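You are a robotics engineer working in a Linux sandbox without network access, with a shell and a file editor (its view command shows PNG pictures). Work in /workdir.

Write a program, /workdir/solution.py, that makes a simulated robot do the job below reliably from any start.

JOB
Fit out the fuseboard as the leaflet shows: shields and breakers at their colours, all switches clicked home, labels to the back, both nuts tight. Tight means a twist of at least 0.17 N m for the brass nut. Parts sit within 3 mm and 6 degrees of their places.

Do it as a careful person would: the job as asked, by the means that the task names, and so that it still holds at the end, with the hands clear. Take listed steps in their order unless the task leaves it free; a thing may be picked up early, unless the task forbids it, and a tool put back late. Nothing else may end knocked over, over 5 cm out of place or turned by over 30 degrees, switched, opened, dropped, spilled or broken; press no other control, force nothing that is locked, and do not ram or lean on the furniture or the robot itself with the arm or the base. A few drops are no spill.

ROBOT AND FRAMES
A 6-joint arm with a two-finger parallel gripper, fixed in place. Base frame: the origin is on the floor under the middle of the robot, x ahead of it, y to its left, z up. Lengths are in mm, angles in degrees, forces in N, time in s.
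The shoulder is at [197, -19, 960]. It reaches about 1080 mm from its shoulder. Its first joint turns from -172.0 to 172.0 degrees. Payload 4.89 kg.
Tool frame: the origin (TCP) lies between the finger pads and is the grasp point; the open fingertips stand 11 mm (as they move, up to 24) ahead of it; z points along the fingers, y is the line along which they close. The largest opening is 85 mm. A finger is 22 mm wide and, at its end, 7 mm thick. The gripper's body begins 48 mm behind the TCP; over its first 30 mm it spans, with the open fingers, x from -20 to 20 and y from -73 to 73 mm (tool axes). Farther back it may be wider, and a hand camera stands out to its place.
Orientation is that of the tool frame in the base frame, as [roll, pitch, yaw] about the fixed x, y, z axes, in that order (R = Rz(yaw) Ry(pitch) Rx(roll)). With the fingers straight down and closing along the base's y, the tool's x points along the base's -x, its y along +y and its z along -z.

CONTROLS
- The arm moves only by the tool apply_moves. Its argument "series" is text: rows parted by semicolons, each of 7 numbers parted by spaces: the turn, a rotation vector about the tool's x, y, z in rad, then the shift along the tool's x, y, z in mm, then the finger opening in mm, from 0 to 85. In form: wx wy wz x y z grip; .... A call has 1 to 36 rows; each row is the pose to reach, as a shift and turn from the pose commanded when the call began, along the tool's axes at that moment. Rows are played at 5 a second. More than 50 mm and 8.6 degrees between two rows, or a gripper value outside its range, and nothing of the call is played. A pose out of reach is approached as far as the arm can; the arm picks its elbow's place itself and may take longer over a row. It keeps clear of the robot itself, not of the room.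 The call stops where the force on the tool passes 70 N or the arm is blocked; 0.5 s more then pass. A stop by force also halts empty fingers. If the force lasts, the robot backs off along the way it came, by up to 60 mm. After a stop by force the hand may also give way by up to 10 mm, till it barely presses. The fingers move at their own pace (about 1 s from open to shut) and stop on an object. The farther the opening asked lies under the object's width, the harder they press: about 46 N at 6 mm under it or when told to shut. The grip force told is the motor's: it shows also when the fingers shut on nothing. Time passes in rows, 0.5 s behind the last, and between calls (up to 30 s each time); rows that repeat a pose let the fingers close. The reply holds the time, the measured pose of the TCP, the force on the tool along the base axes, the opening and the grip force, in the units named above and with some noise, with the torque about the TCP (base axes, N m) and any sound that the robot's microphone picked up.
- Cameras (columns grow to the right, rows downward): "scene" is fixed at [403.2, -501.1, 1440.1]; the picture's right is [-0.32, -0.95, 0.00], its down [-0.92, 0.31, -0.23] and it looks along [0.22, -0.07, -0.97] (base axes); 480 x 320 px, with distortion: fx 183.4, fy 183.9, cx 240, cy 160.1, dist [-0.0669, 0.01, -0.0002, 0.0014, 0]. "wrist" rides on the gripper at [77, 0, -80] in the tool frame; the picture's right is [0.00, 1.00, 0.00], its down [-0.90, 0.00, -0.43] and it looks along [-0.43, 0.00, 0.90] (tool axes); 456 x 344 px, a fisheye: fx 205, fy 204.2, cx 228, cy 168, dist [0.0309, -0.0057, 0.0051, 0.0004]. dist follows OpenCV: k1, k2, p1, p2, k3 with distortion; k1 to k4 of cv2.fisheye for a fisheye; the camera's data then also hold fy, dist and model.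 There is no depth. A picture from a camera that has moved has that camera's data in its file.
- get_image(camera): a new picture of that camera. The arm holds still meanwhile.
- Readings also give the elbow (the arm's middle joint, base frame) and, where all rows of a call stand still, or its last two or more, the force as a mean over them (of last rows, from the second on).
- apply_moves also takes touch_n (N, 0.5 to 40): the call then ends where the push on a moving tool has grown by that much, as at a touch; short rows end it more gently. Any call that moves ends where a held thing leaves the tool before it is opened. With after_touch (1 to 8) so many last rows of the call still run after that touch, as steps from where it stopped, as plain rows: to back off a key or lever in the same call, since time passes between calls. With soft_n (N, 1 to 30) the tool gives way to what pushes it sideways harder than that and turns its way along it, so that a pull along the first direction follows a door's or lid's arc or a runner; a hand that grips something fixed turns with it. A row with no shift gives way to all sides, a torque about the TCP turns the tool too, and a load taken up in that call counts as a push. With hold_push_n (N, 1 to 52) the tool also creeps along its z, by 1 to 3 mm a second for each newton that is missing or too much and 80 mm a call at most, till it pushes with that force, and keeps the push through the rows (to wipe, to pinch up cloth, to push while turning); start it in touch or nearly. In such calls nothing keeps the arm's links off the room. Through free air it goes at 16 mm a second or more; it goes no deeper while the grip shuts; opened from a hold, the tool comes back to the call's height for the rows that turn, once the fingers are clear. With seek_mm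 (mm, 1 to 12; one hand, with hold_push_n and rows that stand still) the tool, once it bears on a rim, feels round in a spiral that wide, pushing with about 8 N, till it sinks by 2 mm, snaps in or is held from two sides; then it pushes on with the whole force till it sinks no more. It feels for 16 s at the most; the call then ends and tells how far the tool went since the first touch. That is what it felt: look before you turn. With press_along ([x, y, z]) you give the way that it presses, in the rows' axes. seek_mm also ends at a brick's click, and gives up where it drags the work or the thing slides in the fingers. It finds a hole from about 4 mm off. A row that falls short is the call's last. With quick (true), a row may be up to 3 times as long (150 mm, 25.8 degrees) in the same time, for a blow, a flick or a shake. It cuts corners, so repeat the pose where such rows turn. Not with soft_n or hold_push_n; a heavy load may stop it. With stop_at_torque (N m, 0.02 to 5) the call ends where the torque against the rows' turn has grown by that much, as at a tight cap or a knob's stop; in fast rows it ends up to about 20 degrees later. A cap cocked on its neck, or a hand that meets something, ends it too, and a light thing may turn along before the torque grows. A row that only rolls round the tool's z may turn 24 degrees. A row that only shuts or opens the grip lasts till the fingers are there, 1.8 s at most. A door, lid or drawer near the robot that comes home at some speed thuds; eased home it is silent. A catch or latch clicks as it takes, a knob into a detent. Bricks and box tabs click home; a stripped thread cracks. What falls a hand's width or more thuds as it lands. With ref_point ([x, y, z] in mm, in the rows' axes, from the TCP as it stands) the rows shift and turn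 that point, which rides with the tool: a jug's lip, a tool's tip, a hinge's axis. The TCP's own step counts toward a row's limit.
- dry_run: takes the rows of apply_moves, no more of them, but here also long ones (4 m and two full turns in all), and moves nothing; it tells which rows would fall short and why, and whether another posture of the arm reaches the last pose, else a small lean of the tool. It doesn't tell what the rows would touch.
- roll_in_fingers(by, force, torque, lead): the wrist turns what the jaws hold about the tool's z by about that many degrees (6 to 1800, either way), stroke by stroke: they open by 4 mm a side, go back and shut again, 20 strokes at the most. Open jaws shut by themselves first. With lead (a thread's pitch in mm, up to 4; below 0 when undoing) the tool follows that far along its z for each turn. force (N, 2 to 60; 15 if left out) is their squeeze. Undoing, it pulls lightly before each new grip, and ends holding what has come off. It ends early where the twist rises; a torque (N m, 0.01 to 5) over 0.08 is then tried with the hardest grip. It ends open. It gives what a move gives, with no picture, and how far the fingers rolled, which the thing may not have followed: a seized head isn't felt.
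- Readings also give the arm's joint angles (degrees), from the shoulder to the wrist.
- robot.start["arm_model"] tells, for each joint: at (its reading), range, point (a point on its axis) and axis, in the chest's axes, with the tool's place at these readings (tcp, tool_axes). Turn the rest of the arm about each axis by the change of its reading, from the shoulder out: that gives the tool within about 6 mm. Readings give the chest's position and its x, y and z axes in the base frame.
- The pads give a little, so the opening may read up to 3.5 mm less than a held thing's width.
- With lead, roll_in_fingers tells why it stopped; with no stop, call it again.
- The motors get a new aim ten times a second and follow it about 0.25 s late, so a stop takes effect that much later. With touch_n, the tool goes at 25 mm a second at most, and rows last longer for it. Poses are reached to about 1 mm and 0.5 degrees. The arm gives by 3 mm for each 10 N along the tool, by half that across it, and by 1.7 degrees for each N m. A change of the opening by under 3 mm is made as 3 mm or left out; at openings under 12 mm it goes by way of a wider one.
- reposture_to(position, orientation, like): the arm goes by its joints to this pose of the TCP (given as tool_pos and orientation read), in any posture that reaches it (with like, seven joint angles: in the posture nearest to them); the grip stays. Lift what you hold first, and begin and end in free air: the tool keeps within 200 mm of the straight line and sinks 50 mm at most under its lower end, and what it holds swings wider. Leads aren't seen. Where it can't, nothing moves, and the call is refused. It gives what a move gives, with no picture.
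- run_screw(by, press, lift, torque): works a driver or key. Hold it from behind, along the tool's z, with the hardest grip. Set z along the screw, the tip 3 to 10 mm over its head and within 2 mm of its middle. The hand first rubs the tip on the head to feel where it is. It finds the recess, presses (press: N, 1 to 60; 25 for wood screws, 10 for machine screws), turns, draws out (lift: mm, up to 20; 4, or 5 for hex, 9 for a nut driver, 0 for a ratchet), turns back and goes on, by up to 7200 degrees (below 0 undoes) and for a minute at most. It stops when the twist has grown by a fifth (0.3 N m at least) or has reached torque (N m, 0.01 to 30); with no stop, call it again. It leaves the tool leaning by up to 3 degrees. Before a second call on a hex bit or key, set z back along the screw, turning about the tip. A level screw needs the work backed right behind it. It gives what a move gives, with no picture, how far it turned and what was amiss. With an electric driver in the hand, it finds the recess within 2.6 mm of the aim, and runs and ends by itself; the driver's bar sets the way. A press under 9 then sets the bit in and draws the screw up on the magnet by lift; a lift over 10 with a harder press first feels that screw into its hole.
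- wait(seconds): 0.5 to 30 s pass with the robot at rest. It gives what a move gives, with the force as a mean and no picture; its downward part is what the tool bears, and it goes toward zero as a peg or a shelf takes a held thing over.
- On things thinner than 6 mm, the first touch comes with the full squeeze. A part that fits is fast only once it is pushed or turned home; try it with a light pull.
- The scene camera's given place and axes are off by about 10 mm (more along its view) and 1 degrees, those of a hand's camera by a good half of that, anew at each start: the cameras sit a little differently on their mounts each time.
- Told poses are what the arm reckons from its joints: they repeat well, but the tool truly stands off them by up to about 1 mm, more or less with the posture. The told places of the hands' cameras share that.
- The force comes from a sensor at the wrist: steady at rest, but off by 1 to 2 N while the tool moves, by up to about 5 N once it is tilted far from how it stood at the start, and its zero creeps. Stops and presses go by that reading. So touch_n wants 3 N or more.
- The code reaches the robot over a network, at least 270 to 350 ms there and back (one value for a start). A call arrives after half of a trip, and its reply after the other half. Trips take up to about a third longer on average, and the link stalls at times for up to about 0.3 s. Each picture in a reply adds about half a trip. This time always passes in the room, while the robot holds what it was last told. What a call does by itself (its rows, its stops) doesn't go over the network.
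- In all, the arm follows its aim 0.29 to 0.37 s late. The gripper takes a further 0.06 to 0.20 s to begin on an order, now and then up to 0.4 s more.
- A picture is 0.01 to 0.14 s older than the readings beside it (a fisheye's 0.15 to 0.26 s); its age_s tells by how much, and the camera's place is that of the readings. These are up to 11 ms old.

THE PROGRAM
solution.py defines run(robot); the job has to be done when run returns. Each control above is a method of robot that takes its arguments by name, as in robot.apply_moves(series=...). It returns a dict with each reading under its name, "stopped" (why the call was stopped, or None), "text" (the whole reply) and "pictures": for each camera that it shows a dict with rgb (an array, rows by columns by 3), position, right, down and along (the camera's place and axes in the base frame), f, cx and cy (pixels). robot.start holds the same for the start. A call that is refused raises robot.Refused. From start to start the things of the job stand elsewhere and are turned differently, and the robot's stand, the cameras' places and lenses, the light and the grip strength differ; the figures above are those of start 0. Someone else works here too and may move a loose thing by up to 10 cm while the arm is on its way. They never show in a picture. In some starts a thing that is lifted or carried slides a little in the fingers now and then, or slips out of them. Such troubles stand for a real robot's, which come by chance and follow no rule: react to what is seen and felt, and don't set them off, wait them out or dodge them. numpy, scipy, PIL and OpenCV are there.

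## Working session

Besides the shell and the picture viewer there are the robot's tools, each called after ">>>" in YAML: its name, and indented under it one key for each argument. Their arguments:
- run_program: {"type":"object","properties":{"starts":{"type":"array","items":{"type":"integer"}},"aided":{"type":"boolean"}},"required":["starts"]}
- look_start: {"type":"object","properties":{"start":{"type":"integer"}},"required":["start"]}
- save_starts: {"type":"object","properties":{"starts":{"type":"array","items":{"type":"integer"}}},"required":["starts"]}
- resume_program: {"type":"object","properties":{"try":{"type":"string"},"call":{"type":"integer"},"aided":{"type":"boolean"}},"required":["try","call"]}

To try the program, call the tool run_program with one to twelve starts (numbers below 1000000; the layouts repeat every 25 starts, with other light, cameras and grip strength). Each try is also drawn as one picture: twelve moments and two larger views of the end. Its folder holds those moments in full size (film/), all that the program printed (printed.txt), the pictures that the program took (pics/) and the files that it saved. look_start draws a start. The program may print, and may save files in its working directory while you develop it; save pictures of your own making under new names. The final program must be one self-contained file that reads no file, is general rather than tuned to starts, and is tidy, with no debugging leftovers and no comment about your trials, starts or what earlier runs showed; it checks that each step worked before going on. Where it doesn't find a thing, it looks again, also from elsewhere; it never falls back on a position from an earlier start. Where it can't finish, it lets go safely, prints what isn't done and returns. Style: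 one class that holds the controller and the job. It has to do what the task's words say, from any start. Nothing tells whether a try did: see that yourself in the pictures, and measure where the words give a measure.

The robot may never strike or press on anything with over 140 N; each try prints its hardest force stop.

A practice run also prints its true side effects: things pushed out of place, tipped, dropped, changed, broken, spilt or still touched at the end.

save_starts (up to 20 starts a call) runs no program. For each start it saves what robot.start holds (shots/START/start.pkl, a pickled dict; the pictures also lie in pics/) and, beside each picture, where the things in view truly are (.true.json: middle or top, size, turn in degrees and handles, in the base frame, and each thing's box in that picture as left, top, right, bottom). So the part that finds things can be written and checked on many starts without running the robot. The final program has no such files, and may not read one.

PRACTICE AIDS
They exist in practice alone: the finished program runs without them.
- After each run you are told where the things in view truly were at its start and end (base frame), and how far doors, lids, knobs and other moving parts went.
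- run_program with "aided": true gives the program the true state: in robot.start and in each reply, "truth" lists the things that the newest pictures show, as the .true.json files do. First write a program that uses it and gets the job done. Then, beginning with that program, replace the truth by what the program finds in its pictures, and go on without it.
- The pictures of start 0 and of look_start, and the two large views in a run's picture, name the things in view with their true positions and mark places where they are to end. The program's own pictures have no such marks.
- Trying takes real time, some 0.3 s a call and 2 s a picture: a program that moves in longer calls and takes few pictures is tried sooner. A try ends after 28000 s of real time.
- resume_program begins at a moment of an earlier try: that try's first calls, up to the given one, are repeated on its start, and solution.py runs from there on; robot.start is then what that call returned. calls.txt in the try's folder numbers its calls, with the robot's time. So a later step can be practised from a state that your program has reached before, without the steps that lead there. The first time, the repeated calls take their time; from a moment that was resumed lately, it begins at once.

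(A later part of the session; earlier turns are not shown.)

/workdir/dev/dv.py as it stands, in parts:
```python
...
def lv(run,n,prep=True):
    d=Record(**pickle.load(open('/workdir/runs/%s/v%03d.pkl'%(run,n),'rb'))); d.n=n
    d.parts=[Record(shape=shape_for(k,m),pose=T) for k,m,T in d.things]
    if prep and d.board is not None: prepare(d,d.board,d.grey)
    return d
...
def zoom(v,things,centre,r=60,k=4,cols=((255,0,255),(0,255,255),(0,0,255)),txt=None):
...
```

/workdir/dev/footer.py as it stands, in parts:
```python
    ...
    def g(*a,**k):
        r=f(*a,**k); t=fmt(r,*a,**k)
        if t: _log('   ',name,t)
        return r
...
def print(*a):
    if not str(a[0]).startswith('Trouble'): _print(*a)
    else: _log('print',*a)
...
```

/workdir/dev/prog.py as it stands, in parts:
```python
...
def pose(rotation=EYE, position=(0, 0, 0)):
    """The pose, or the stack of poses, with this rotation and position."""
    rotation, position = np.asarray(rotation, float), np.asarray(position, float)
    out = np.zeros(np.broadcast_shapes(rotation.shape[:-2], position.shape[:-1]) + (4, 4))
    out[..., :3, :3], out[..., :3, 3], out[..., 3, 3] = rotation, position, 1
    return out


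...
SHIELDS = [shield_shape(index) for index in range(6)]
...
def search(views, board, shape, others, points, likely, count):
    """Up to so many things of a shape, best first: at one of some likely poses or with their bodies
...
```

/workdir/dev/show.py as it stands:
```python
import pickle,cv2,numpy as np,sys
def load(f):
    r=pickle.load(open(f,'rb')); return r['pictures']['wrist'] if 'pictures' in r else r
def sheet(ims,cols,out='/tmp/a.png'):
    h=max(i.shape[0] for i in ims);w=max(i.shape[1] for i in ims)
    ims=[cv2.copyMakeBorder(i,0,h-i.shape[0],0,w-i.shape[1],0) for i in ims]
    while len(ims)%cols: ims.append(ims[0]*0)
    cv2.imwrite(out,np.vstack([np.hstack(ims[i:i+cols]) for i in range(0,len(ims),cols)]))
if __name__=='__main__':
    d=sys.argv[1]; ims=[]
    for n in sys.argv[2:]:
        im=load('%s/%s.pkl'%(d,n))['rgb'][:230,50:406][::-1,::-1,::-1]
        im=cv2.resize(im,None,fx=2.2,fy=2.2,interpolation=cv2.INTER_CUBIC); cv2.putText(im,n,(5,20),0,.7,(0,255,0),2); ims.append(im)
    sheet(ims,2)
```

```bash
cd /workdir/dev; cat > short.py <<'EOF'
import sys,re
# compact view of a log: one line per move
for run in sys.argv[1:]:
    print('#',run); line=''; last=None
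    for l in open('/workdir/runs/%s/log.txt'%run):
        l=l.rstrip(); t=l[:4].strip()
        if '== ' in l and 'advance' not in l: print(line); line='%s %s'%(t,l[5:].strip()[:30])
        elif '== advance' in l:
            n=l.split('advance ')[1].split(' call')[0]
            if n!=last: print(line); line='%s %s:'%(t,n); last=n
        elif ' pick ' in l:
            m=re.search(r'pick (\S+) \((\S+) (\S+) (\S+)\|.*?\) w(\d+)/\d+ lean (\S+) -> \((\S+) (\S+) (\S+)\|',l); g=m.groups()
            line+=' [%s%.0f,%.0f w%s %s>%.0f,%.0f,%.0f'%(g[0][:1]+g[0][-1:],float(g[1]),float(g[2]),g[4],g[5],*map(float,g[6:]))
        elif ' gap ' in l:
            m=re.search(r't(\d+)/(\d+)',l); line+=(' t%s/%s]'%m.groups() if m else ']')
        elif 'TROUBLE' in l: line+=' !%s(%s)'%(l.split('TROUBLE ')[1][:44],t)
        elif 'TURNED' in l: line+=' TURNED'
        elif 'INJECT' in l: line+=' INJ'
        elif 'no flip' in l: line+=' noflip'
        elif 'Error' in l: line+=' '+l
        elif 'DONE' in l: line+=' OK'
    print(line)
EOF
python short.py 023_start15 023_start16; python t_groove.py '023*' | grep " 1[78].)" | awk '{$1="";print}' | tr -d "'()[]" | tr '\n' ';' | sed 's/  */ /g'
```

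```text
# 023_start15

86 == FLIP nut [nt-245,6 w25 43/45>-269,-137,12 t0/0] [nt-268,-138 w25 8/0>-329,-125,12 t87/87] [nt-330,-126 w25 2/0>-270,-137,12 t88/88] [nt-271,-138 w25 3/0>-222,-149,12 t87/87] [nt-222,-150 w25 31/60>-210,-159,10 t89/87]
278 == FLIP nut [nt-277,62 w25 43/45>-328,-122,12 t0/0] [nt-328,-121 w25 59/30>-330,-123,10 t91/88] TURNED
363 == FLIP green_sh [gh-376,-40 w26 3/0>0,-52,47 t0/0] [gh-0,-53 w58 30/60>0,-52,53 t0/0] [gh1,-52 w58 32/60>0,-52,47 t90/90]
485 == FLIP red_sh [rh-224,-74 w26 3/0>-222,-87,7 t0/0] [rh-222,-87 w58 60/30>-100,-52,53 t0/0] [rh-98,-52 w58 30/60>-222,-87,7 t90/90]
608 == FLIP orange_sh [oh-300,-64 w58 2/0>-100,-52,47 t0/0] [oh-100,-52 w58 31/60>-100,-52,53 t0/0] [oh-99,-52 w58 31/60>-294,-63,7 t90/90]
721 == FLIP white_sh [wh-250,-215 w58 60/30>100,-52,53 t0/0] [wh101,-52 w58 29/60>-100,-52,47 t90/90] TURNED [wh-99,-53 w58 32/60>-100,-52,53 t2/180] [wh-94,-54 w58 32/60>-100,-52,47 t90/90] TURNED [wh-100,-52 w58 58/30>100,-52,53 t0/0]
924 == CHECK nut TURNED [nt-210,-159 w25 24/60>-224,-182,12 t180/180] [nt-226,-186 w25 59/30>-222,-183,10 t89/88]
1014 == CHECK nut TURNED [nt-330,-123 w25 26/60>-272,-134,12 t180/180] [nt-269,-132 w25 45/45>-270,-135,10 t90/88]
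1103 green shield:
1103 == hunt False TURNED [gh1,-52 w58 31/60>-100,-52,53 t180/180] [gh-99,-52 w58 31/60>-100,-52,47 t90/90] [gh-99,-52 w58 1/0>-98,-0,42 t0/0] OK
1288 red shield: TURNED [nt-220,-183 w25 11/15>-78,-159,10 t0/0] [rh-222,-87 w26 3/0>-222,-195,7 t180/180] [rh-223,-195 w58 2/0>-222,-195,7 t178/180] [rh-222,-194 w26 5/0>-222,-195,7 t175/180] [rh-222,-195 w58 61/30>-222,-195,13 t180/180] [rh-221,-196 w58 29/60>-222,-195,7 t90/90] [rh-220,-195 w58 2/0>-68,0,42 t0/0] OK
1562 yellow shield: [yh-309,-196 w58 2/0>-38,0,42 t0/0] OK
1603 blue shield: [bh-388,-185 w58 24/0>-8,0,42 t24/24] OK
1646 orange shield: TURNED [oh-293,-63 w58 2/0>-222,-195,7 t180/180] [oh-222,-195 w58 3/0>-222,-195,7 t180/180] [oh-222,-195 w58 3/0>-222,-195,7 t180/180] [oh-221,-196 w58 2/0>-222,-195,7 t180/180] [oh-223,-195 w58 2/0>-222,-195,7 t180/180] [oh-222,-195 w26 2/0>-222,-195,7 t180/180] TURNED [oh-221,-195 w58 1/0>22,0,42 t0/180] TURNED [oh21,0 w58 6/15>-222,-195,7 t170/168] !a shield slipped out of the fingers(1937)
1941 == hunt True [oh-203,-184 w58 2/0>22,0,42 t0/180] TURNED [oh22,0 w58 2/0>-222,-195,7 t180/180] [oh-223,-194 w26 4/0>-222,-195,7 t176/180] [oh-223,-195 w58 2/0>-222,-195,7 t180/180] !a shield slipped out of the fingers(2091)
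2094 == hunt True TURNED [oh-223,-195 w58 2/0>-222,-195,7 t180/180] [oh-224,-196 w58 2/0>-222,-195,7 t180/180] !a shield slipped out of the fingers(2177)
2181 == hunt True TURNED [oh-225,-196 w58 59/30>-222,-195,13 t180/180] [oh-221,-195 w58 29/60>-222,-195,7 t90/90] [oh-222,-195 w58 1/0>22,-0,42 t0/0] OK
2321 white shield: [wh102,-52 w58 30/60>-222,-195,7 t90/90]
2358 == audit [wh-221,-194 w58 1/0>52,-0,42 t0/0] OK
2415 == audit     if place.name=='green breaker': raise RuntimeError('enough') RuntimeError: enough
# 023_start16

87 == FLIP nut [nt-221,24 w25 28/60>-332,-111,12 t0/0] [nt-333,-106 w25 2/0>-332,-110,12 t89/88] [nt-331,-110 w25 31/60>-330,-111,10 t89/88] TURNED
226 == FLIP nut [nt-193,84 w25 42/45>-328,-50,12 t0/0] [nt-329,-51 w25 29/60>-234,9,10 t91/90] !a nut does not go down(329) TURNED
350 == FLIP green_sh [gh-384,-64 w58 33/45>-100,-52,53 t22/21] [gh-100,-52 w14 1/0>-100,-52,53 t90/90] [gh-100,-52 w58 30/60>-100,-52,47 t90/90]
472 == FLIP red_sh [rh-225,-74 w58 1/0>-0,-52,47 t0/0] [rh1,-52 w58 31/60>-0,-52,53 t0/0] [rh-0,-52 w58 31/60>-222,-63,7 t90/90]
592 == FLIP orange_sh [oh-281,-60 w58 0/0>-0,-52,47 t0/0] [oh-0,-52 w58 30/60>-0,-52,53 t0/0] [oh0,-53 w58 30/60>-294,-51,7 t90/90]
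711 == FLIP white_sh [wh-214,-171 w58 59/30>-222,-195,13 t0/0] [wh-222,-195 w58 29/60>-222,-195,7 t91/90] !a shield seems to have moved(766) [wh-222,-195 w58 31/60>-222,-195,7 t90/90] TURNED [wh-222,-195 w58 59/30>-222,-195,13 t0/180] !a shield sits badly in the fingers(836) [wh-222,-196 w58 29/60>-222,-195,7 t90/90]
890 == CHECK nut TURNED [nt-330,-110 w25 58/30>-332,-112,12 t180/180] !a nut slipped out of the fingers(920) [nt-314,-127 w25 47/45>-330,-111,10 t92/88] !a nut seems to have moved(939) [nt-310,-132 w25 60/30>-330,-111,10 t90/88] !a nut slipped out of the fingers(976) [nt-301,-129 w25 24/45>-330,-111,10 t69/40] !a nut seems to have moved(997)
1001 == CHECK nut TURNED [nt-234,7 w25 26/60>-328,-110,12 t180/180] !a nut does not go down(1062) [nt-324,-112 w25 42/45>-330,-123,10 t86/87]
1132 green shield:
1132 == hunt False TURNED [gh-99,-52 w58 58/30>-0,-52,53 t180/180] [gh-1,-52 w58 29/60>-0,-52,47 t90/90] [gh0,-52 w58 2/0>-98,-0,42 t0/0] OK
1326 == audit
1338 red shield: TURNED [rh-223,-62 w58 2/0>-0,-52,47 t180/180] [rh0,-51 w58 60/30>-0,-52,53 t180/180] [rh0,-52 w58 29/60>-0,-52,47 t90/90] [rh-0,-52 w58 1/0>-68,0,42 t0/0] OK
1494 yellow shield: [yh-279,-173 w26 1/0>-234,-87,7 t0/0] [yh-234,-87 w58 0/0>-38,0,42 t0/0] OK
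1571 blue shield: [bh-385,-173 w58 19/0>-8,0,42 t19/19] OK
1615 orange shield: TURNED [nt-298,-134 w25 33/15>-294,-195,10 t48/43] [nt-330,-128 w25 10/15>-78,-159,10 t0/0] [oh-293,-52 w58 3/0>-330,-111,7 t180/180] [oh-332,-112 w58 3/0>-270,-135,7 t180/180] [nt-294,-194 w25 11/15>-234,9,10 t4/0] [oh-270,-135 w58 58/30>-294,-135,13 t180/180] [oh-293,-135 w58 28/60>-270,-87,7 t90/90] [oh-270,-87 w58 1/0>22,0,42 t0/0] OK
1958 white shield: [wh-222,-195 w58 1/0>52,0,42 t0/0] OK
1999 == audit     if place.name=='green breaker': raise RuntimeError('enough') RuntimeError: enough
 69, green, 180 -1. 0.9 34.2 56.8 -0.6; 70, green, 180 -1. 0.9 35. 16.9 -1.6; 83, red, 180 -1. 0.9 -10.2 8.7 3.3; 84, red, 180 -1. 0.9 42.6 40.4 1.7; 85, red, 180 -1. 0.7 55.6 61.2 4.7; 86, red, 180 -1. 0.9 28.7 11.3 3.7; 97, orange, 180 -1. 0.9 40.4 40. 1.4; 98, orange, 180 -1. 0.9 1.5 13.6 -1. ; 97, red, 180 -1. 0.8 49.4 44.4 -2.4; 98, red, 180 -1. 0.8 51.2 56.4 6.6; 107, white, 180 -1. 0.9 12.1 10.3 -0.8; 108, white, 180 -1. 0.9 5.4 0.2 -0.4; 121, red, 180 -1. 0.9 48.3 21.7 -1.9; 122, red, 180 -1. 0.7 44.6 11.4 3.3; 131, orange, 180 -1. 0.9 -9.2 21.4 -1.3; 132, orange, 180 -1. 0.7 -7.2 -4.9 2.7; 136, red, 180 -1. 0.9 30.1 21. -2.8; 135, orange, 180 -1. 0.8 -11.6 -3.6 1.9; 136, orange, 180 -1. 0.8 11.9 11.3 2. ; 139, red, 180 -1. 1. 51.2 42.5 1.1; 140, red, 180 -1. 0.8 5.9 -16.4 -1.3; 139, orange, 180 -1. 0.9 29.9 27.3 2.5; 160, green, 180 1. 0.9 46.8 39.4 -1.9; 161, green, 180 1. 0.9 38.3 48.9 2.3; 174, red, 180 1. 0.9 46.1 30.6 2.1; 175, red, 180 1. 0.9 33.9 17. 0.3; 174, orange, 180 1. 0.9 38.9 43.9 1.2; 180, red, 180 -1. 0.9 6.1 -15.4 1.9; 181, red, 180 -1. 0.9 50.6 56.4 3.6; 180, orange, 180 1. 0.9 19.1 3.4 3. ; 181, orange, 180 1. 0.7 31.3 24.1 -2.8; 184, red, 180 -1. 0.9 35.2 39.2 4. ; 185, red,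 180 -1. 0.9 50.6 35. 2.2; 188, red, 180 -1. 0.9 37.8 28.3 4.6; 189, red, 180 -1. 0.9 31.8 22. 1.3; 192, red, 180 -1. 0.9 55.4 47.6 4.3; 193, red, 180 -1. 0.9 52.4 31.2 2.7; 218, orange, 180 1. 0.9 33.1 26.9 0.8; 219, orange, 180 1. 0.9 18.4 6.8 -0.6; 222, orange, 180 -1. 0.9 22.4 8. 2.8; 223, orange, 180 -1. 0.9 44.4 34.8 2.5; 226, orange, 180 -1. 0.9 28.8 31.3 2.7; 227, orange, 180 -1. 0.9 21.3 -2.3 0.9; 230, orange, 180 -1. 0.9 30.8 12.9 1.2; 231, orange, 180 -1. 0.9 43.4 33.3 0.9; 234, orange, 180 -1. 0.9 29.2 40.6 1. ; 235, orange, 180 -1. 0.9 21.1 -9.6 -2.1; 238, orange, 180 -1. 0.9 21.4 18.4 -2.6; 239, orange, 180 -1. 0.9 38.7 32.7 1. ; 242, orange, 180 -1. 0.9 12.6 -10.8 2.2; 243, orange, 180 -1. 0.9 27.4 -5.8 1.6; 255, orange, 180 1. 0.9 9.3 10. -1.1; 256, orange, 180 1. 0.9 -7.4 27.2 -0.4; 259, orange, 180 1. 0.9 39.3 43.6 2.9; 260, orange, 180 1. 0.9 29.9 22.5 -1.9; 263, orange, 180 -1. 0.9 36.2 22.6 4. ; 264, orange, 180 -1. 0.9 16.2 16.2 -0.4; 267, orange, 180 -1. 0.9 7.3 25.7 1. ; 268, orange, 180 -1. 0.9 30.4 36.4 1.6; 275, orange, 180 1. 0.9 -10.6 7.2 -0.8; 276, orange, 180 1. 0.9 38.7 33. 2.8; 279, orange, 180 -1. 0.9 32.6 29.7 -1.5; 280, orange, 180 -1. 0.9 21.7 21.2 0.8; 287, orange, 180 1. 0.9 9.9 20. 2.6; 288, orange, 180 1. 0.9 16. 37.7 1.5; 65, green, 180 -1. 0.9 126.8 88.8 -1.3; 66, green, 180 -1. 0.9 26.9 42.4 2.4; 80, red, 180 -1. 0.9 28.3 21.2 2.1; 81, red, 180 -1. 0.9 87.6 69.6 -1.7; 82, red, 180 -1. 0.8 27.9 39.5 -0.9; 83, red, 180 -1. 1. 77.8 50.5 0.6; 95, orange, 180 -1. 0.9 60.1 61.8 1.5; 96, orange, 180 -1. 0.9 9. 24.1 0.7; 95, red, 180 -1. 0.8 84.2 84.7 1.5; 96, red, 180 -1. 0.7 26.1 30. 0.5; 108, white, 180 -1. 0.9 -0.9 0.8 0.5; 109, white, 180 -1. 0.9 -0.2 5.9 -0.9; 116, orange, 180 -1. 0.9 -7.4 24. 2. ; 117, orange, 180 -1. 0.8 3.2 2.8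 1.4; 119, orange, 180 -1. 0.9 4.8 15.5 -1. ; 120, orange, 180 -1. 0.8 8.3 7.3 1.6; 122, orange, 180 -1. 1. 13.3 30. 1.9; 123, orange, 180 -1. 0.8 8.8 -7.3 0.8; 125, orange, 180 -1. 0.8 -3.5 9. -1.5; 126, orange, 180 -1. 0.9 14.7 23.3 1. ; 128, red, 180 -1. 0.7 111.7 93.8 3. ; 129, red, 180 -1. 0.9 80.1 65.9 0.2; 128, orange, 180 -1. 0.8 67.8 75.7 0.5; 129, orange, 180 -1. 0.9 53.9 67.7 1.3; 134, orange, 180 -1. 0.8 15.7 9.6 0.5; 135, orange, 180 -1. 0.8 -12. 6.3 1.5; 140, orange, 180 -1. 0.9 14.1 24.2 1.8; 141, orange, 180 -1. 0.7 19.7 25.1 -1.2; 161, green, 180 1. 0.9 55.8 -11.5 0.6; 162, green, 180 1. 0.9 63.9 64.3 -1.3; 178, red, 180 1. 0.9 33.1 36.2 -1.2; 179, red, 180 1. 0.9 67.9 89.8 -0.4; 178, orange, 180 1. 0.9 34.6 21.6 -1.9; 179, orange, 180 1. 0.8 53.4 60. -0.9; 182, red, 180 -1. 0.9 97.3 112.9 3.7; 183, red, 180 -1. 0.9 9.5 40.4 1.1; 200, orange, 180 1. 0.9 18.7 14.1 1. ; 201, orange, 180 1. 0.8 54. 41.7 -0.8; 212, orange, 180 1. 0.9 57.1 33. -0.9; 213, orange, 180 1. 0.9 22.2 5.5 1.5; 214, orange, 180 -1. 0.9 21.2 -11.8 1.2; 215, orange, 180 -1. 0.7 5. 6.2 -0.6; 218, orange, 180 -1. 0.9 28.1 13.8 1.6; 219, orange, 180 -1. 0.9 66.9 56.1 -1.2; 220, orange, 180 -1. 0.7 34.8 -4.6 1. ; 221, orange, 180 -1. 0.9 39.4 17.4 2.7; 224, orange, 180 -1. 0.9 15.6 -5.8 -1.4; 225, orange, 180 -1. 0.9 47.1 40.9 -1.7; 228, orange, 180 -1. 0.9 59.8 51.7 -0.7; 229, orange, 180 -1. 0.9 30.6 12. 1.9; 232, orange, 180 -1. 0.9 15.3 22.8 1.7; 233, orange, 180 -1. 0.9 40.1 35.4 1.6; 234, orange, 180 -1. 0.8 -8.4 7.8 0.9; 235, orange, 180 -1. 0.9 22.6 44.9 0.6; 238, orange, 180 -1. 0.9 14.5 15.5 0.8; 239, orange, 180 -1. 0.9 27.6 41.7 -1.4;
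```

```bash
cd /workdir/dev; grep -h "white_sh v[0-9[].*/1[78].)" ../runs/023_start1[56]/log.txt | cut -c1-130; cat > t_tmp.py <<'EOF'
from dv import *
ims=[]
for run,c,ns in (('023_start15',5,(106,107,108,109)),('023_start16',5,(107,108,109,110)),('023_start15',4,(242,243,244,245))):
  for n in ns:
    v=lv(run,n)
    p=[t for t in v.parts if t.shape is SHIELDS[c]][0]
    ims.append(zoom(v,[],p.pose[:3,3],r=55,k=3))
cv2.imwrite('/tmp/a.png',np.vstack([np.hstack(ims[i:i+4]) for i in (0,4,8)]))
EOF
python t_tmp.py
```

```text
 794     follow_in_hand white_sh v106 q0.73 a3722 (-99.4 -52.4 70.5|-1 180 0) moved 0.1/0.0 ERR(1 -1 0 t180/180) prior ERR(1 -1 0 
 810     follow white_sh v[107, 108] q0.95 a4336 (-99.2 -52.8 46.2|1 178 0) moved 1.2/1.8 ERR(1 -1 -1 t178/180)
 816     follow white_sh v[109] q0.75 a2179 (-100.0 -52.6 46.7|0 -3 -0) moved 1.0/1.3 ERR(-0 -1 -0 t3/180)
 797     follow_in_hand white_sh v107 q0.73 a3732 (-221.9 -195.2 31.4|178 -24 0) moved 0.2/0.0 ERR(-0 0 1 t180/180) prior ERR(0 0 
 814     follow white_sh v[108, 109] q0.88 a3908 (-222.1 -195.1 6.2|178 -24 -1) moved 1.2/0.8 ERR(-0 0 -1 t179/180)
 820     follow white_sh v[110] q0.77 a1970 (-221.3 -195.2 6.2|-2 -0 165) moved 0.9/1.7 ERR(1 0 -1 t1/180)
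```

View /tmp/a.png

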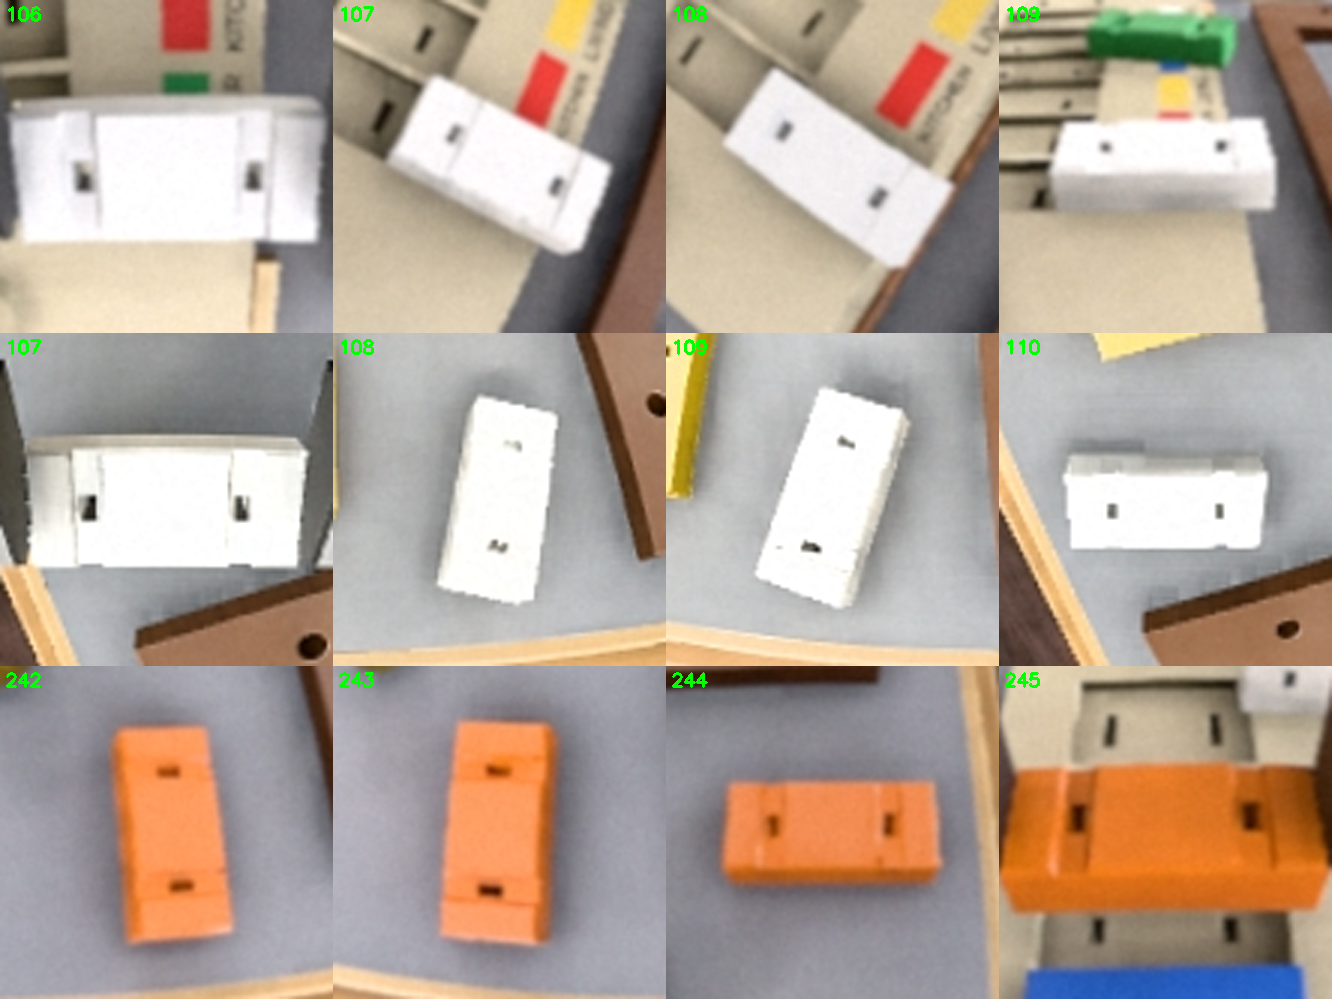

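```bash
cd /workdir/dev; wc -l p[0-9]_*.py; cat p1_geometry.py p2_shapes.py
```

```text
   177 p1_geometry.py
   208 p2_shapes.py
   206 p3_vision.py
   380 p4_search.py
   362 p5_planning.py
   604 p6_job.py
  1937 total
"""Fit out the fuseboard: shields, breakers, main switch, cover frame and two brass nuts.

The hand camera is calibrated on the board, and every part is found by fitting its shape to several
pictures. A planner picks grasps that are clear of the surroundings, and stands a toppled part up
or lays it down anew where it cannot go to its place in one go. Each step is checked by eye or feel.

Lengths are in mm. Poses are 4 x 4 matrices in the robot's base frame. The board frame has its
origin on the mat under the middle of the row of pockets, x to the right and y to the back.
"""
import itertools
from functools import partial
from types import SimpleNamespace as Record

import cv2
import numpy as np
from numpy.linalg import inv, norm
from scipy.ndimage import gaussian_filter1d
from scipy.optimize import least_squares, linear_sum_assignment
from scipy.spatial.transform import Rotation

# ------------------------------------------------------------------------------------------ poses

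EYE = np.eye(3)
UP = EYE[2]
FINGERS_DOWN = np.diag([1.0, -1.0, -1.0])


def pose(rotation=EYE, position=(0, 0, 0)):
    """The pose, or the stack of poses, with this rotation and position."""
    rotation, position = np.asarray(rotation, float), np.asarray(position, float)
    out = np.zeros(np.broadcast_shapes(rotation.shape[:-2], position.shape[:-1]) + (4, 4))
    out[..., :3, :3], out[..., :3, 3], out[..., 3, 3] = rotation, position, 1
    return out


def shift(x, y, z):
    return pose(EYE, (x, y, z))


def turn(axis, degrees):
    return Rotation.from_euler(axis, degrees, degrees=True).as_matrix()


def twist(step):
    """The pose for a shift (first three numbers) and a rotation vector in degrees (last three)."""
    step = np.asarray(step, float)
    return pose(Rotation.from_rotvec(step[..., 3:], degrees=True).as_matrix(), step[..., :3])


def untwist(T):
    return np.concatenate([T[..., :3, 3], Rotation.from_matrix(T[..., :3, :3]).as_rotvec(degrees=True)], -1)


def apply(T, points):
    """Points moved by a pose; a stack of poses gives a stack of point sets."""
    points = np.asarray(points, T.dtype)
    if T.ndim == 2:
        return points @ T[:3, :3].T + T[:3, 3]
    return points @ np.swapaxes(T[..., :3, :3], -1, -2) + T[..., None, :3, 3]


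def moved(T, by):
    """The pose shifted along the base axes."""
    return pose(EYE, by) @ T


def apart(A, B):
    """Distance and angle between two poses."""
    step = untwist(inv(A) @ B)
    return norm(step[..., :3], axis=-1), norm(step[..., 3:], axis=-1)


def line(A, B, mm=40.0, degrees=7.5):
    """Poses from A (left out) straight to B, in steps no longer than given."""
    step = untwist(inv(A) @ B)
    count = int(np.ceil(max(1, norm(step[:3]) / mm, norm(step[3:]) / degrees)))
    return list(A @ twist(np.arange(1, count + 1)[:, None] / count * step))


def lean(direction):
    """Angle of a unit vector from the vertical."""
    return np.degrees(np.arccos(np.clip(direction[..., 2], -1, 1)))


def heading_of(direction):
    return np.degrees(np.arctan2(direction[..., 1], direction[..., 0]))


def level(T):
    """The pose stood upright, with the heading of its x axis kept."""
    return pose(turn('z', heading_of(T[:3, 0])), T[:3, 3])


def dot(a, b):
    return (a * b).sum(-1)


# -------------------------------------------------------------------------------------------- arm

ARM_ROOT = np.array([60.0, 0.0, 960.0])
UPPER_ARM, FOREARM, WRIST_ASIDE, WRIST_AHEAD, HAND_LENGTH = 425.0, 392.0, 134.0, 100.0, 242.0
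JOINT_LOW = np.array([-165, -60, 14, -30, 32, -168])
JOINT_HIGH = np.array([60, 100, 155, 222, 136, 168])


def arm_axes(first):
    """The directions ahead of and to the left of the arm for angles (rad) of its first joint."""
    c, s = np.cos(first), np.sin(first)
    return np.stack([c, s, 0 * c], -1), np.stack([-s, c, 0 * c], -1)


def joints_for(T):
    """The six joint angles, elbow up, for tool poses; NaN where one is out of reach."""
    x, z = T[..., :3, 0], T[..., :3, 2]
    wrist = T[..., :3, 3] - HAND_LENGTH * z - ARM_ROOT
    with np.errstate(invalid='ignore', divide='ignore'):
        q1 = np.arctan2(wrist[..., 1], wrist[..., 0]) - np.arcsin(WRIST_ASIDE / norm(wrist[..., :2], axis=-1))
        ahead, left = arm_axes(q1)
        link = np.cross(z, left)
        link /= norm(link, axis=-1, keepdims=True)
        end = wrist - WRIST_AHEAD * link
        r, h = dot(end, ahead), end[..., 2]
        q3 = np.arccos((r * r + h * h - UPPER_ARM ** 2 - FOREARM ** 2) / (2 * UPPER_ARM * FOREARM))
        q2 = np.arctan2(r, h) - np.arctan2(FOREARM * np.sin(q3), UPPER_ARM + FOREARM * np.cos(q3))
        q4 = q2 + q3 + np.arctan2(link[..., 2], dot(link, ahead))
        q5 = np.arccos(dot(z, left))
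        q6 = np.arctan2(dot(np.cross(x, link), z), -dot(link, x))
    return np.degrees(np.stack([q1, q2, q3, q4, q5, q6], -1))


def arm_chain(joints):
    """The tool pose for joint angles, and points along the forearm and the wrist."""
    q1, q2, q3, q4, q5, q6 = np.moveaxis(np.radians(joints)[..., None], -2, 0)
    ahead, left = arm_axes(q1[..., 0])
    elbow = ARM_ROOT + UPPER_ARM * (np.sin(q2) * ahead + np.cos(q2) * UP)
    end = elbow + FOREARM * (np.sin(q2 + q3) * ahead + np.cos(q2 + q3) * UP)
    link = np.cos(q4 - q2 - q3) * ahead + np.sin(q4 - q2 - q3) * UP
    wrist = end + WRIST_ASIDE * left + WRIST_AHEAD * link
    z = np.cos(q5) * left + np.sin(q5) * np.cross(left, link)
    x = -np.cos(q6) * link - np.sin(q6) * np.cross(z, link)
    points = [(elbow + end) / 2, end - 15 * left, end + 60 * left, end + WRIST_ASIDE * left - 20 * link,
              end + WRIST_ASIDE * left + 40 * link, wrist - 20 * z, wrist + 30 * z]
    return pose(np.stack([x, np.cross(z, x), z], -1), wrist + HAND_LENGTH * z), np.stack(points, -2)


def swing_limit(joints):
    """The lowest angle of the first joint at which the arm is clear of its own stand."""
    return -108 - 0.5 * np.maximum(joints[..., 1] - 32, 0)


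def allowed(joints):
    """Whether the arm is inside its limits."""
    with np.errstate(invalid='ignore'):
        return (joints[..., 0] > swing_limit(joints)) & ((joints > JOINT_LOW) & (joints < JOINT_HIGH)).all(-1)


def joint_line(a, b):
    """Tool poses, each within a row's limits of the one before, as the joints go from a to b."""
    path = arm_chain(a + np.linspace(0, 1, 21)[:, None] * (b - a))[0]
    mm, degrees = apart(path[:-1], path[1:])
    count = int(np.ceil(20 * max(mm.max() / 42, degrees.max() / 7.8, 0.01)))
    return arm_chain(a + np.arange(1, count + 1)[:, None] / count * (b - a))[0]


def fingertip(gap):
    """How far the fingertips stand ahead of the TCP at this opening."""
    return np.sqrt(57.5 ** 2 - (gap / 2 - 5.5) ** 2) - 33


CAMERA_MOUNT = pose(turn('y', -25.53) @ turn('z', 90), (76.3, -1.0, -80.2))


def camera_at(position, heading, tilt=0.0):
    """The tool pose that puts the camera at a place. It stands off the tool towards the heading;
    tilt raises its view on the fingers' side."""
    rotation = turn('z', heading) @ FINGERS_DOWN @ turn('y', -tilt)
    return pose(rotation, np.asarray(position) - rotation @ CAMERA_MOUNT[:3, 3])


# ----------------------------------------------------------------------------------------- shapes

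COLOURS = ('green', 'red', 'yellow', 'blue', 'orange', 'white')
MATERIALS = COLOURS + ('dark', 'brass', 'grey', 'brown', 'label')
POCKETS = -98.0 + 30 * np.arange(6)
MAIN_POCKET, STUD, SWATCH_ROW = 93.0, 148.0, -56.3
BOARD_TOP, POCKET_FLOOR, BOSS_TOP, STUD_TOP, TABLE = 40.0, 35.0, 49.3, 72.7, -12.0
RACKS, RACK_TOP = ((286.0, -143.5), (286.0, -23.5)), 26.0
HOLDER, HOLDER_TOP = (-325.0, 31.0), 18.0
CORNERS = np.array(list(itertools.product((-1, 1), repeat=3)))


def box(x, y, z):
    """Centre and half size of a box given by its ranges; one number is a range about zero."""
    low, high = np.array([(-r, r) if np.isscalar(r) else r for r in (x, y, z)], float).T
    return np.r_[(low + high) / 2, (high - low) / 2]


def around(middle, half):
    return middle - half, middle + half


def edge(a, b, facing, also_facing, spacing, rounded=False):
    """Samples of an edge: place, direction, the normals on its two sides, whether it only shows
    as the outline of a round surface, and the length that a sample stands for."""
    count = int(np.ceil(norm(b - a) / spacing))
    places = a + (0.05 + 0.9 * (np.arange(count)[:, None] + 0.5) / count) * (b - a)
    return np.c_[places, np.tile(np.r_[(b - a) / norm(b - a), facing, also_facing, rounded, norm(b - a) / count], (count, 1))]


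def box_edges(solid, spacing, footed=True):
    found = []
    for k, s, t in itertools.product(range(3), (-1, 1), (-1, 1)):
        one, other, along = s * EYE[k - 1], t * EYE[k - 2], solid[3:] * EYE[k]
        if footed or one[2] + other[2] >= 0 and min(one[2], other[2]) >= 0:
            middle = solid[:3] + solid[3:] * (one + other)
            found.append(edge(middle - along, middle + along, one, other, spacing))
    return np.vstack(found)


def frame_edges(x, y, z, spacing):
    """The four sides of a level rectangle that faces up."""
    flat = box(x, y, (z, z))
    corners = flat[:3] + flat[3:] * np.array([(-1, -1, 0), (1, -1, 0), (1, 1, 0), (-1, 1, 0)])
    return np.vstack([edge(corners[k - 1], corners[k], UP, UP, spacing) for k in range(4)])


def spokes(count, offset=0.0):
    angle = (np.arange(count) + offset) * 2 * np.pi / count
    return np.c_[np.cos(angle), np.sin(angle), 0 * angle]


def ring_edges(centre, radius, count, facing=UP, walled=True):
    out, face = spokes(count), np.tile(facing, (count, 1))
    return np.c_[centre + radius * out, np.cross(UP, out), face, out if walled else face,
                 np.tile((0, 2 * np.pi * radius / count), (count, 1))]


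def tube_edges(x, radius, low, high, spacing):
    return np.vstack([edge(radius * out + (x, 0, low), radius * out + (x, 0, high), before, after, spacing, True)
                      for out, before, after in zip(spokes(36), spokes(36, -0.5), spokes(36, 0.5))])


def inside(points, solid, margin=0.0):
    return (abs(points - solid[:3]) <= solid[3:] + margin).all(-1)


def box_skin(solid, material, spacing):
    """Samples of a box's faces: place, normal, area and material."""
    found = []
    for k, side in itertools.product(range(3), (-1, 1)):
        counts = np.where(np.arange(3) == k, 1, np.ceil(2 * solid[3:] / spacing)).astype(int)
        grid = (np.indices(counts).reshape(3, -1).T + 0.5) / counts * 2 - 1 + side * EYE[k]
        area = 4 * solid[3:].prod() / solid[3 + k] / len(grid)
        rest = np.r_[side * EYE[k], area, MATERIALS.index(material)]
        found.append(np.c_[solid[:3] + grid * solid[3:], np.tile(rest, (len(grid), 1))])
    return np.vstack(found)


def shape_of(kind, pieces, marks=(), paints=(), **more):
    """A shape made of boxes, each given with its material and the spacing of its samples."""
    boxes = np.array([solid for solid, _, _ in pieces])
    skin = np.vstack([box_skin(*piece) for piece in pieces])
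    edges = np.vstack([box_edges(solid, min(spacing, 8)) for solid, _, spacing in pieces] + list(marks))
    for solid in boxes:
        skin = skin[~inside(skin[:, :3] + 0.1 * skin[:, 3:6], solid)]
        edges = edges[~inside(edges[:, :3] + 0.1 * (edges[:, 6:9] + edges[:, 9:12]), solid, 0.01)]
    for region, material in paints:
        skin[inside(skin[:, :3], region), 7] = MATERIALS.index(material)
    return Record(kind=kind, boxes=boxes, skin=skin, edges=edges, material=pieces[0][1], **more)


STANDING = [EYE]
ON_SIDE = [turn('y', 90), turn('y', -90)]
ON_END = [turn('x', 90), turn('x', -90)]


def shield_shape(index):
    slots = [frame_edges(5.5 - index / 2, around(y, 1.7), 7, 6) for y in (-16, 16)]
    return shape_of('shield', [(box(13, 29, 7), COLOURS[index], 6)], slots, turns=180,
                    stances=STANDING + ON_SIDE[:1] + [turn('y', 45), turn('y', -45)])


def switch_shape(kind, body, material, toggle, blades, label_from, colour, weight):
    """A breaker or the main switch: a body with a toggle and a label on top and two blades below."""
    width, top = body[3], body[2] + body[5]
    pieces = [(body, material, 7), (toggle, colour, 5)]
    pieces += [(box(blades[0], around(y, 1.4), (blades[1], body[2] - body[5])), 'brass', 5) for y in (-16, 16)]
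    label = edge(np.array([-width, label_from, top]), np.array([width, label_from, top]), UP, UP, 6)
    shape = shape_of(kind, pieces, [label], [(box(width, (label_from, 26), around(top, 0.1)), colour)],
                     stances=STANDING + ON_SIDE + ON_END, turns=360)
    shape.skin[shape.skin[:, 7] != MATERIALS.index(material), 6] *= weight
    return shape


def nut_shape():
    def band(radius, z, count, area, facing=None, material='brass'):
        normals = spokes(count) if facing is None else np.tile(facing, (count, 1))
        return np.c_[radius * spokes(count) + z * UP, normals, np.tile((area, MATERIALS.index(material)), (count, 1))]

    skin = [band(12.3, z, 16, 26) for z in (-3.5, 2, 7.5)] + [band(8, -8.5, 10, 22), band(1.5, -10.5, 3, 30, -UP, 'dark')]
    skin += [band(radius, 10.5, count, 19, UP) for radius, count in ((2.5, 3), (6.5, 8), (10.3, 14))]
    skin += [band(6, -10.5, 8, 20, -UP), band(10.3, -6.2, 14, 19, -UP)]
    edges = [ring_edges(10.3 * UP, 12.3, 20), ring_edges(-6.2 * UP, 12.3, 20, -UP), tube_edges(0, 12.3, -5, 9, 4),
             ring_edges(-10.5 * UP, 8, 14, -UP), tube_edges(0, 8, -10, -7, 4)]
    return Record(kind='nut', boxes=np.array([box(12.3, 12.3, (-6.2, 10.5)), box(8, 8, (-10.5, -6.2))]),
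                  skin=np.vstack(skin), edges=np.vstack(edges), material='brass', turns=180)


def cover_shape():
    bars = [box(165, (28.7, 49), 6), box(165, (-49, -28.7), 6), box((115, 165), 28.7, 6), box((-165, -115), 28.7, 6)]
    shape = shape_of('cover', [(bar, 'brown', 14) for bar in bars], stances=STANDING, turns=180)
    holes = [ring_edges((x, 0, 6), 4, 8, walled=False) for x in (-STUD, STUD)]
    window = box_edges(box(115, 28.7, 6), 9)
    window[:, [6, 7, 9, 10]] *= -1
    shape.edges = np.vstack([box_edges(box(165, 49, 6), 10), window[window[:, 5] == 0]] + holes)
    return shape


def board_shape():
    body = box(165.2, (-73.6, 50.4), (0, BOARD_TOP))
    edges = [frame_edges(165.2, (-73.6, 50.4), BOARD_TOP, 10),
             frame_edges(around(MAIN_POCKET, 19.6), 26.3, BOARD_TOP, 9)]
    for index, x in enumerate(POCKETS):
        edges += [frame_edges(around(x, 13.5), 29.4, BOARD_TOP, 10),
                  frame_edges(around(x, 12.6), around(SWATCH_ROW, 5.6), BOARD_TOP, 6.5)]
        edges += [frame_edges(around(x, 5.5 - index / 2), around(y, 1.6), POCKET_FLOOR, 6) for y in (-16, 16)]
    edges += [frame_edges(around(MAIN_POCKET, 7.5), around(y, 1.6), POCKET_FLOOR, 6) for y in (-16, 16)]
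    boxes = [box(165.2, (-73.6, 50.4), (0, POCKET_FLOOR)), box(165.2, (-73.6, -29.6), (0, BOARD_TOP)),
             box(165.2, (29.6, 50.4), (0, BOARD_TOP))]
    for x in (-STUD, STUD):
        edges += [ring_edges((x, 0, BOSS_TOP), 11, 12), tube_edges(x, 3, BOSS_TOP + 2, STUD_TOP - 2, 4)]
        boxes += [box(around(x, 3), 3, (BOSS_TOP, STUD_TOP)), box(around(x, 11), 11, (BOARD_TOP, BOSS_TOP)),
                  box(around(0.94 * x, 26), 30, (0, BOARD_TOP))]
    return Record(kind='board', boxes=np.array(boxes), edges=np.vstack(edges), body=body)


def tray_shape():
    """The mat that everything stands on, with the two racks and the main switch's holder."""
    stands = [box(around(x, 78.2), around(y, 30), (0, RACK_TOP)) for x, y in RACKS]
    stands.append(box(around(HOLDER[0], 27.2), around(HOLDER[1], 32.5), (0, HOLDER_TOP)))
    edges = [box_edges(stand, 9, footed=False) for stand in stands] + [frame_edges(374.8, (-237.6, 100), 0, 12)]
    edges += [frame_edges(around(x + dx, 7.4), around(y, 20.8), RACK_TOP, 9) for x, y in RACKS for dx in (-60, 0, 60)]
    stops = [box(around(x, 18), around(y, 18), (0, 14)) for x in (-162, 162) for y in (-70, 47)]
    return Record(kind='tray', boxes=np.array([box(380, (-243, 105), (TABLE, 0))] + stands + stops),
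                  edges=np.vstack(edges))


SHIELDS = [shield_shape(index) for index in range(6)]
BREAKER = switch_shape('breaker', box(12, 26, (-9.8, 25.5)), 'dark', box(7, (-17.3, -9.3), (25.5, 33.5)),
                       (4, -33.3), 1.7, 'label', 2.0)
MAIN = switch_shape('main', box(18.7, 26, (-22, 28)), 'grey', box(14, (-16.3, -9.2), (28, 36)), (7, -36), 2.2,
                    'red', 3.0)
NUT, COVER, BOARD, TRAY = nut_shape(), cover_shape(), board_shape(), tray_shape()
FIXED = np.vstack([BOARD.boxes, TRAY.boxes])


def finger_boxes(gap, widest=None):
    """Boxes round the two fingers in the tool frame, for one opening or for a range of them."""
    widest = widest or gap
    near, far, tip, base = gap / 2, widest / 2, fingertip(gap), fingertip(widest)
    one = np.array([box(11, (near, far + 7.5), (base - 38, tip)), box(8, (near, far + 13.5), (base - 38, tip - 7)),
                    box(14, (near, far + 32), (base - 57, tip - 38)), box(20, (near, far + 42), (-60, tip - 54))])
    return np.vstack([one, one * (1, -1, 1, 1, 1, 1)])


PALM = np.array([box(20, 73, (-78, -48)), box(38, 70, (-100, -78)), box(40, 42, (-160, -100)),
                 box(48, 48, (-300, -160))])
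CAMERA_CASE = np.array([box((58, 100), 24, (-120, -70)), box((35, 85), 18, (-135, -95))])


def placed(T, boxes):
    """Boxes at a pose, each as a row of its centre, half size and three axes."""
    centres = apply(T, boxes[..., :3])
    axes = np.broadcast_to(np.swapaxes(T[..., None, :3, :3], -1, -2), centres.shape + (3,))
    return np.concatenate([centres, np.broadcast_to(boxes[..., 3:], centres.shape),
                           axes.reshape(centres.shape[:-1] + (9,))], -1)


def blocks_of(things):
    return np.vstack([np.zeros((0, 15))] + [placed(thing.pose, thing.shape.boxes) for thing in things])


def corners_of(blocks):
    axes = blocks[..., 6:].reshape(blocks.shape[:-1] + (3, 3))
    return blocks[..., None, :3] + (CORNERS * blocks[..., None, 3:6]) @ axes
```

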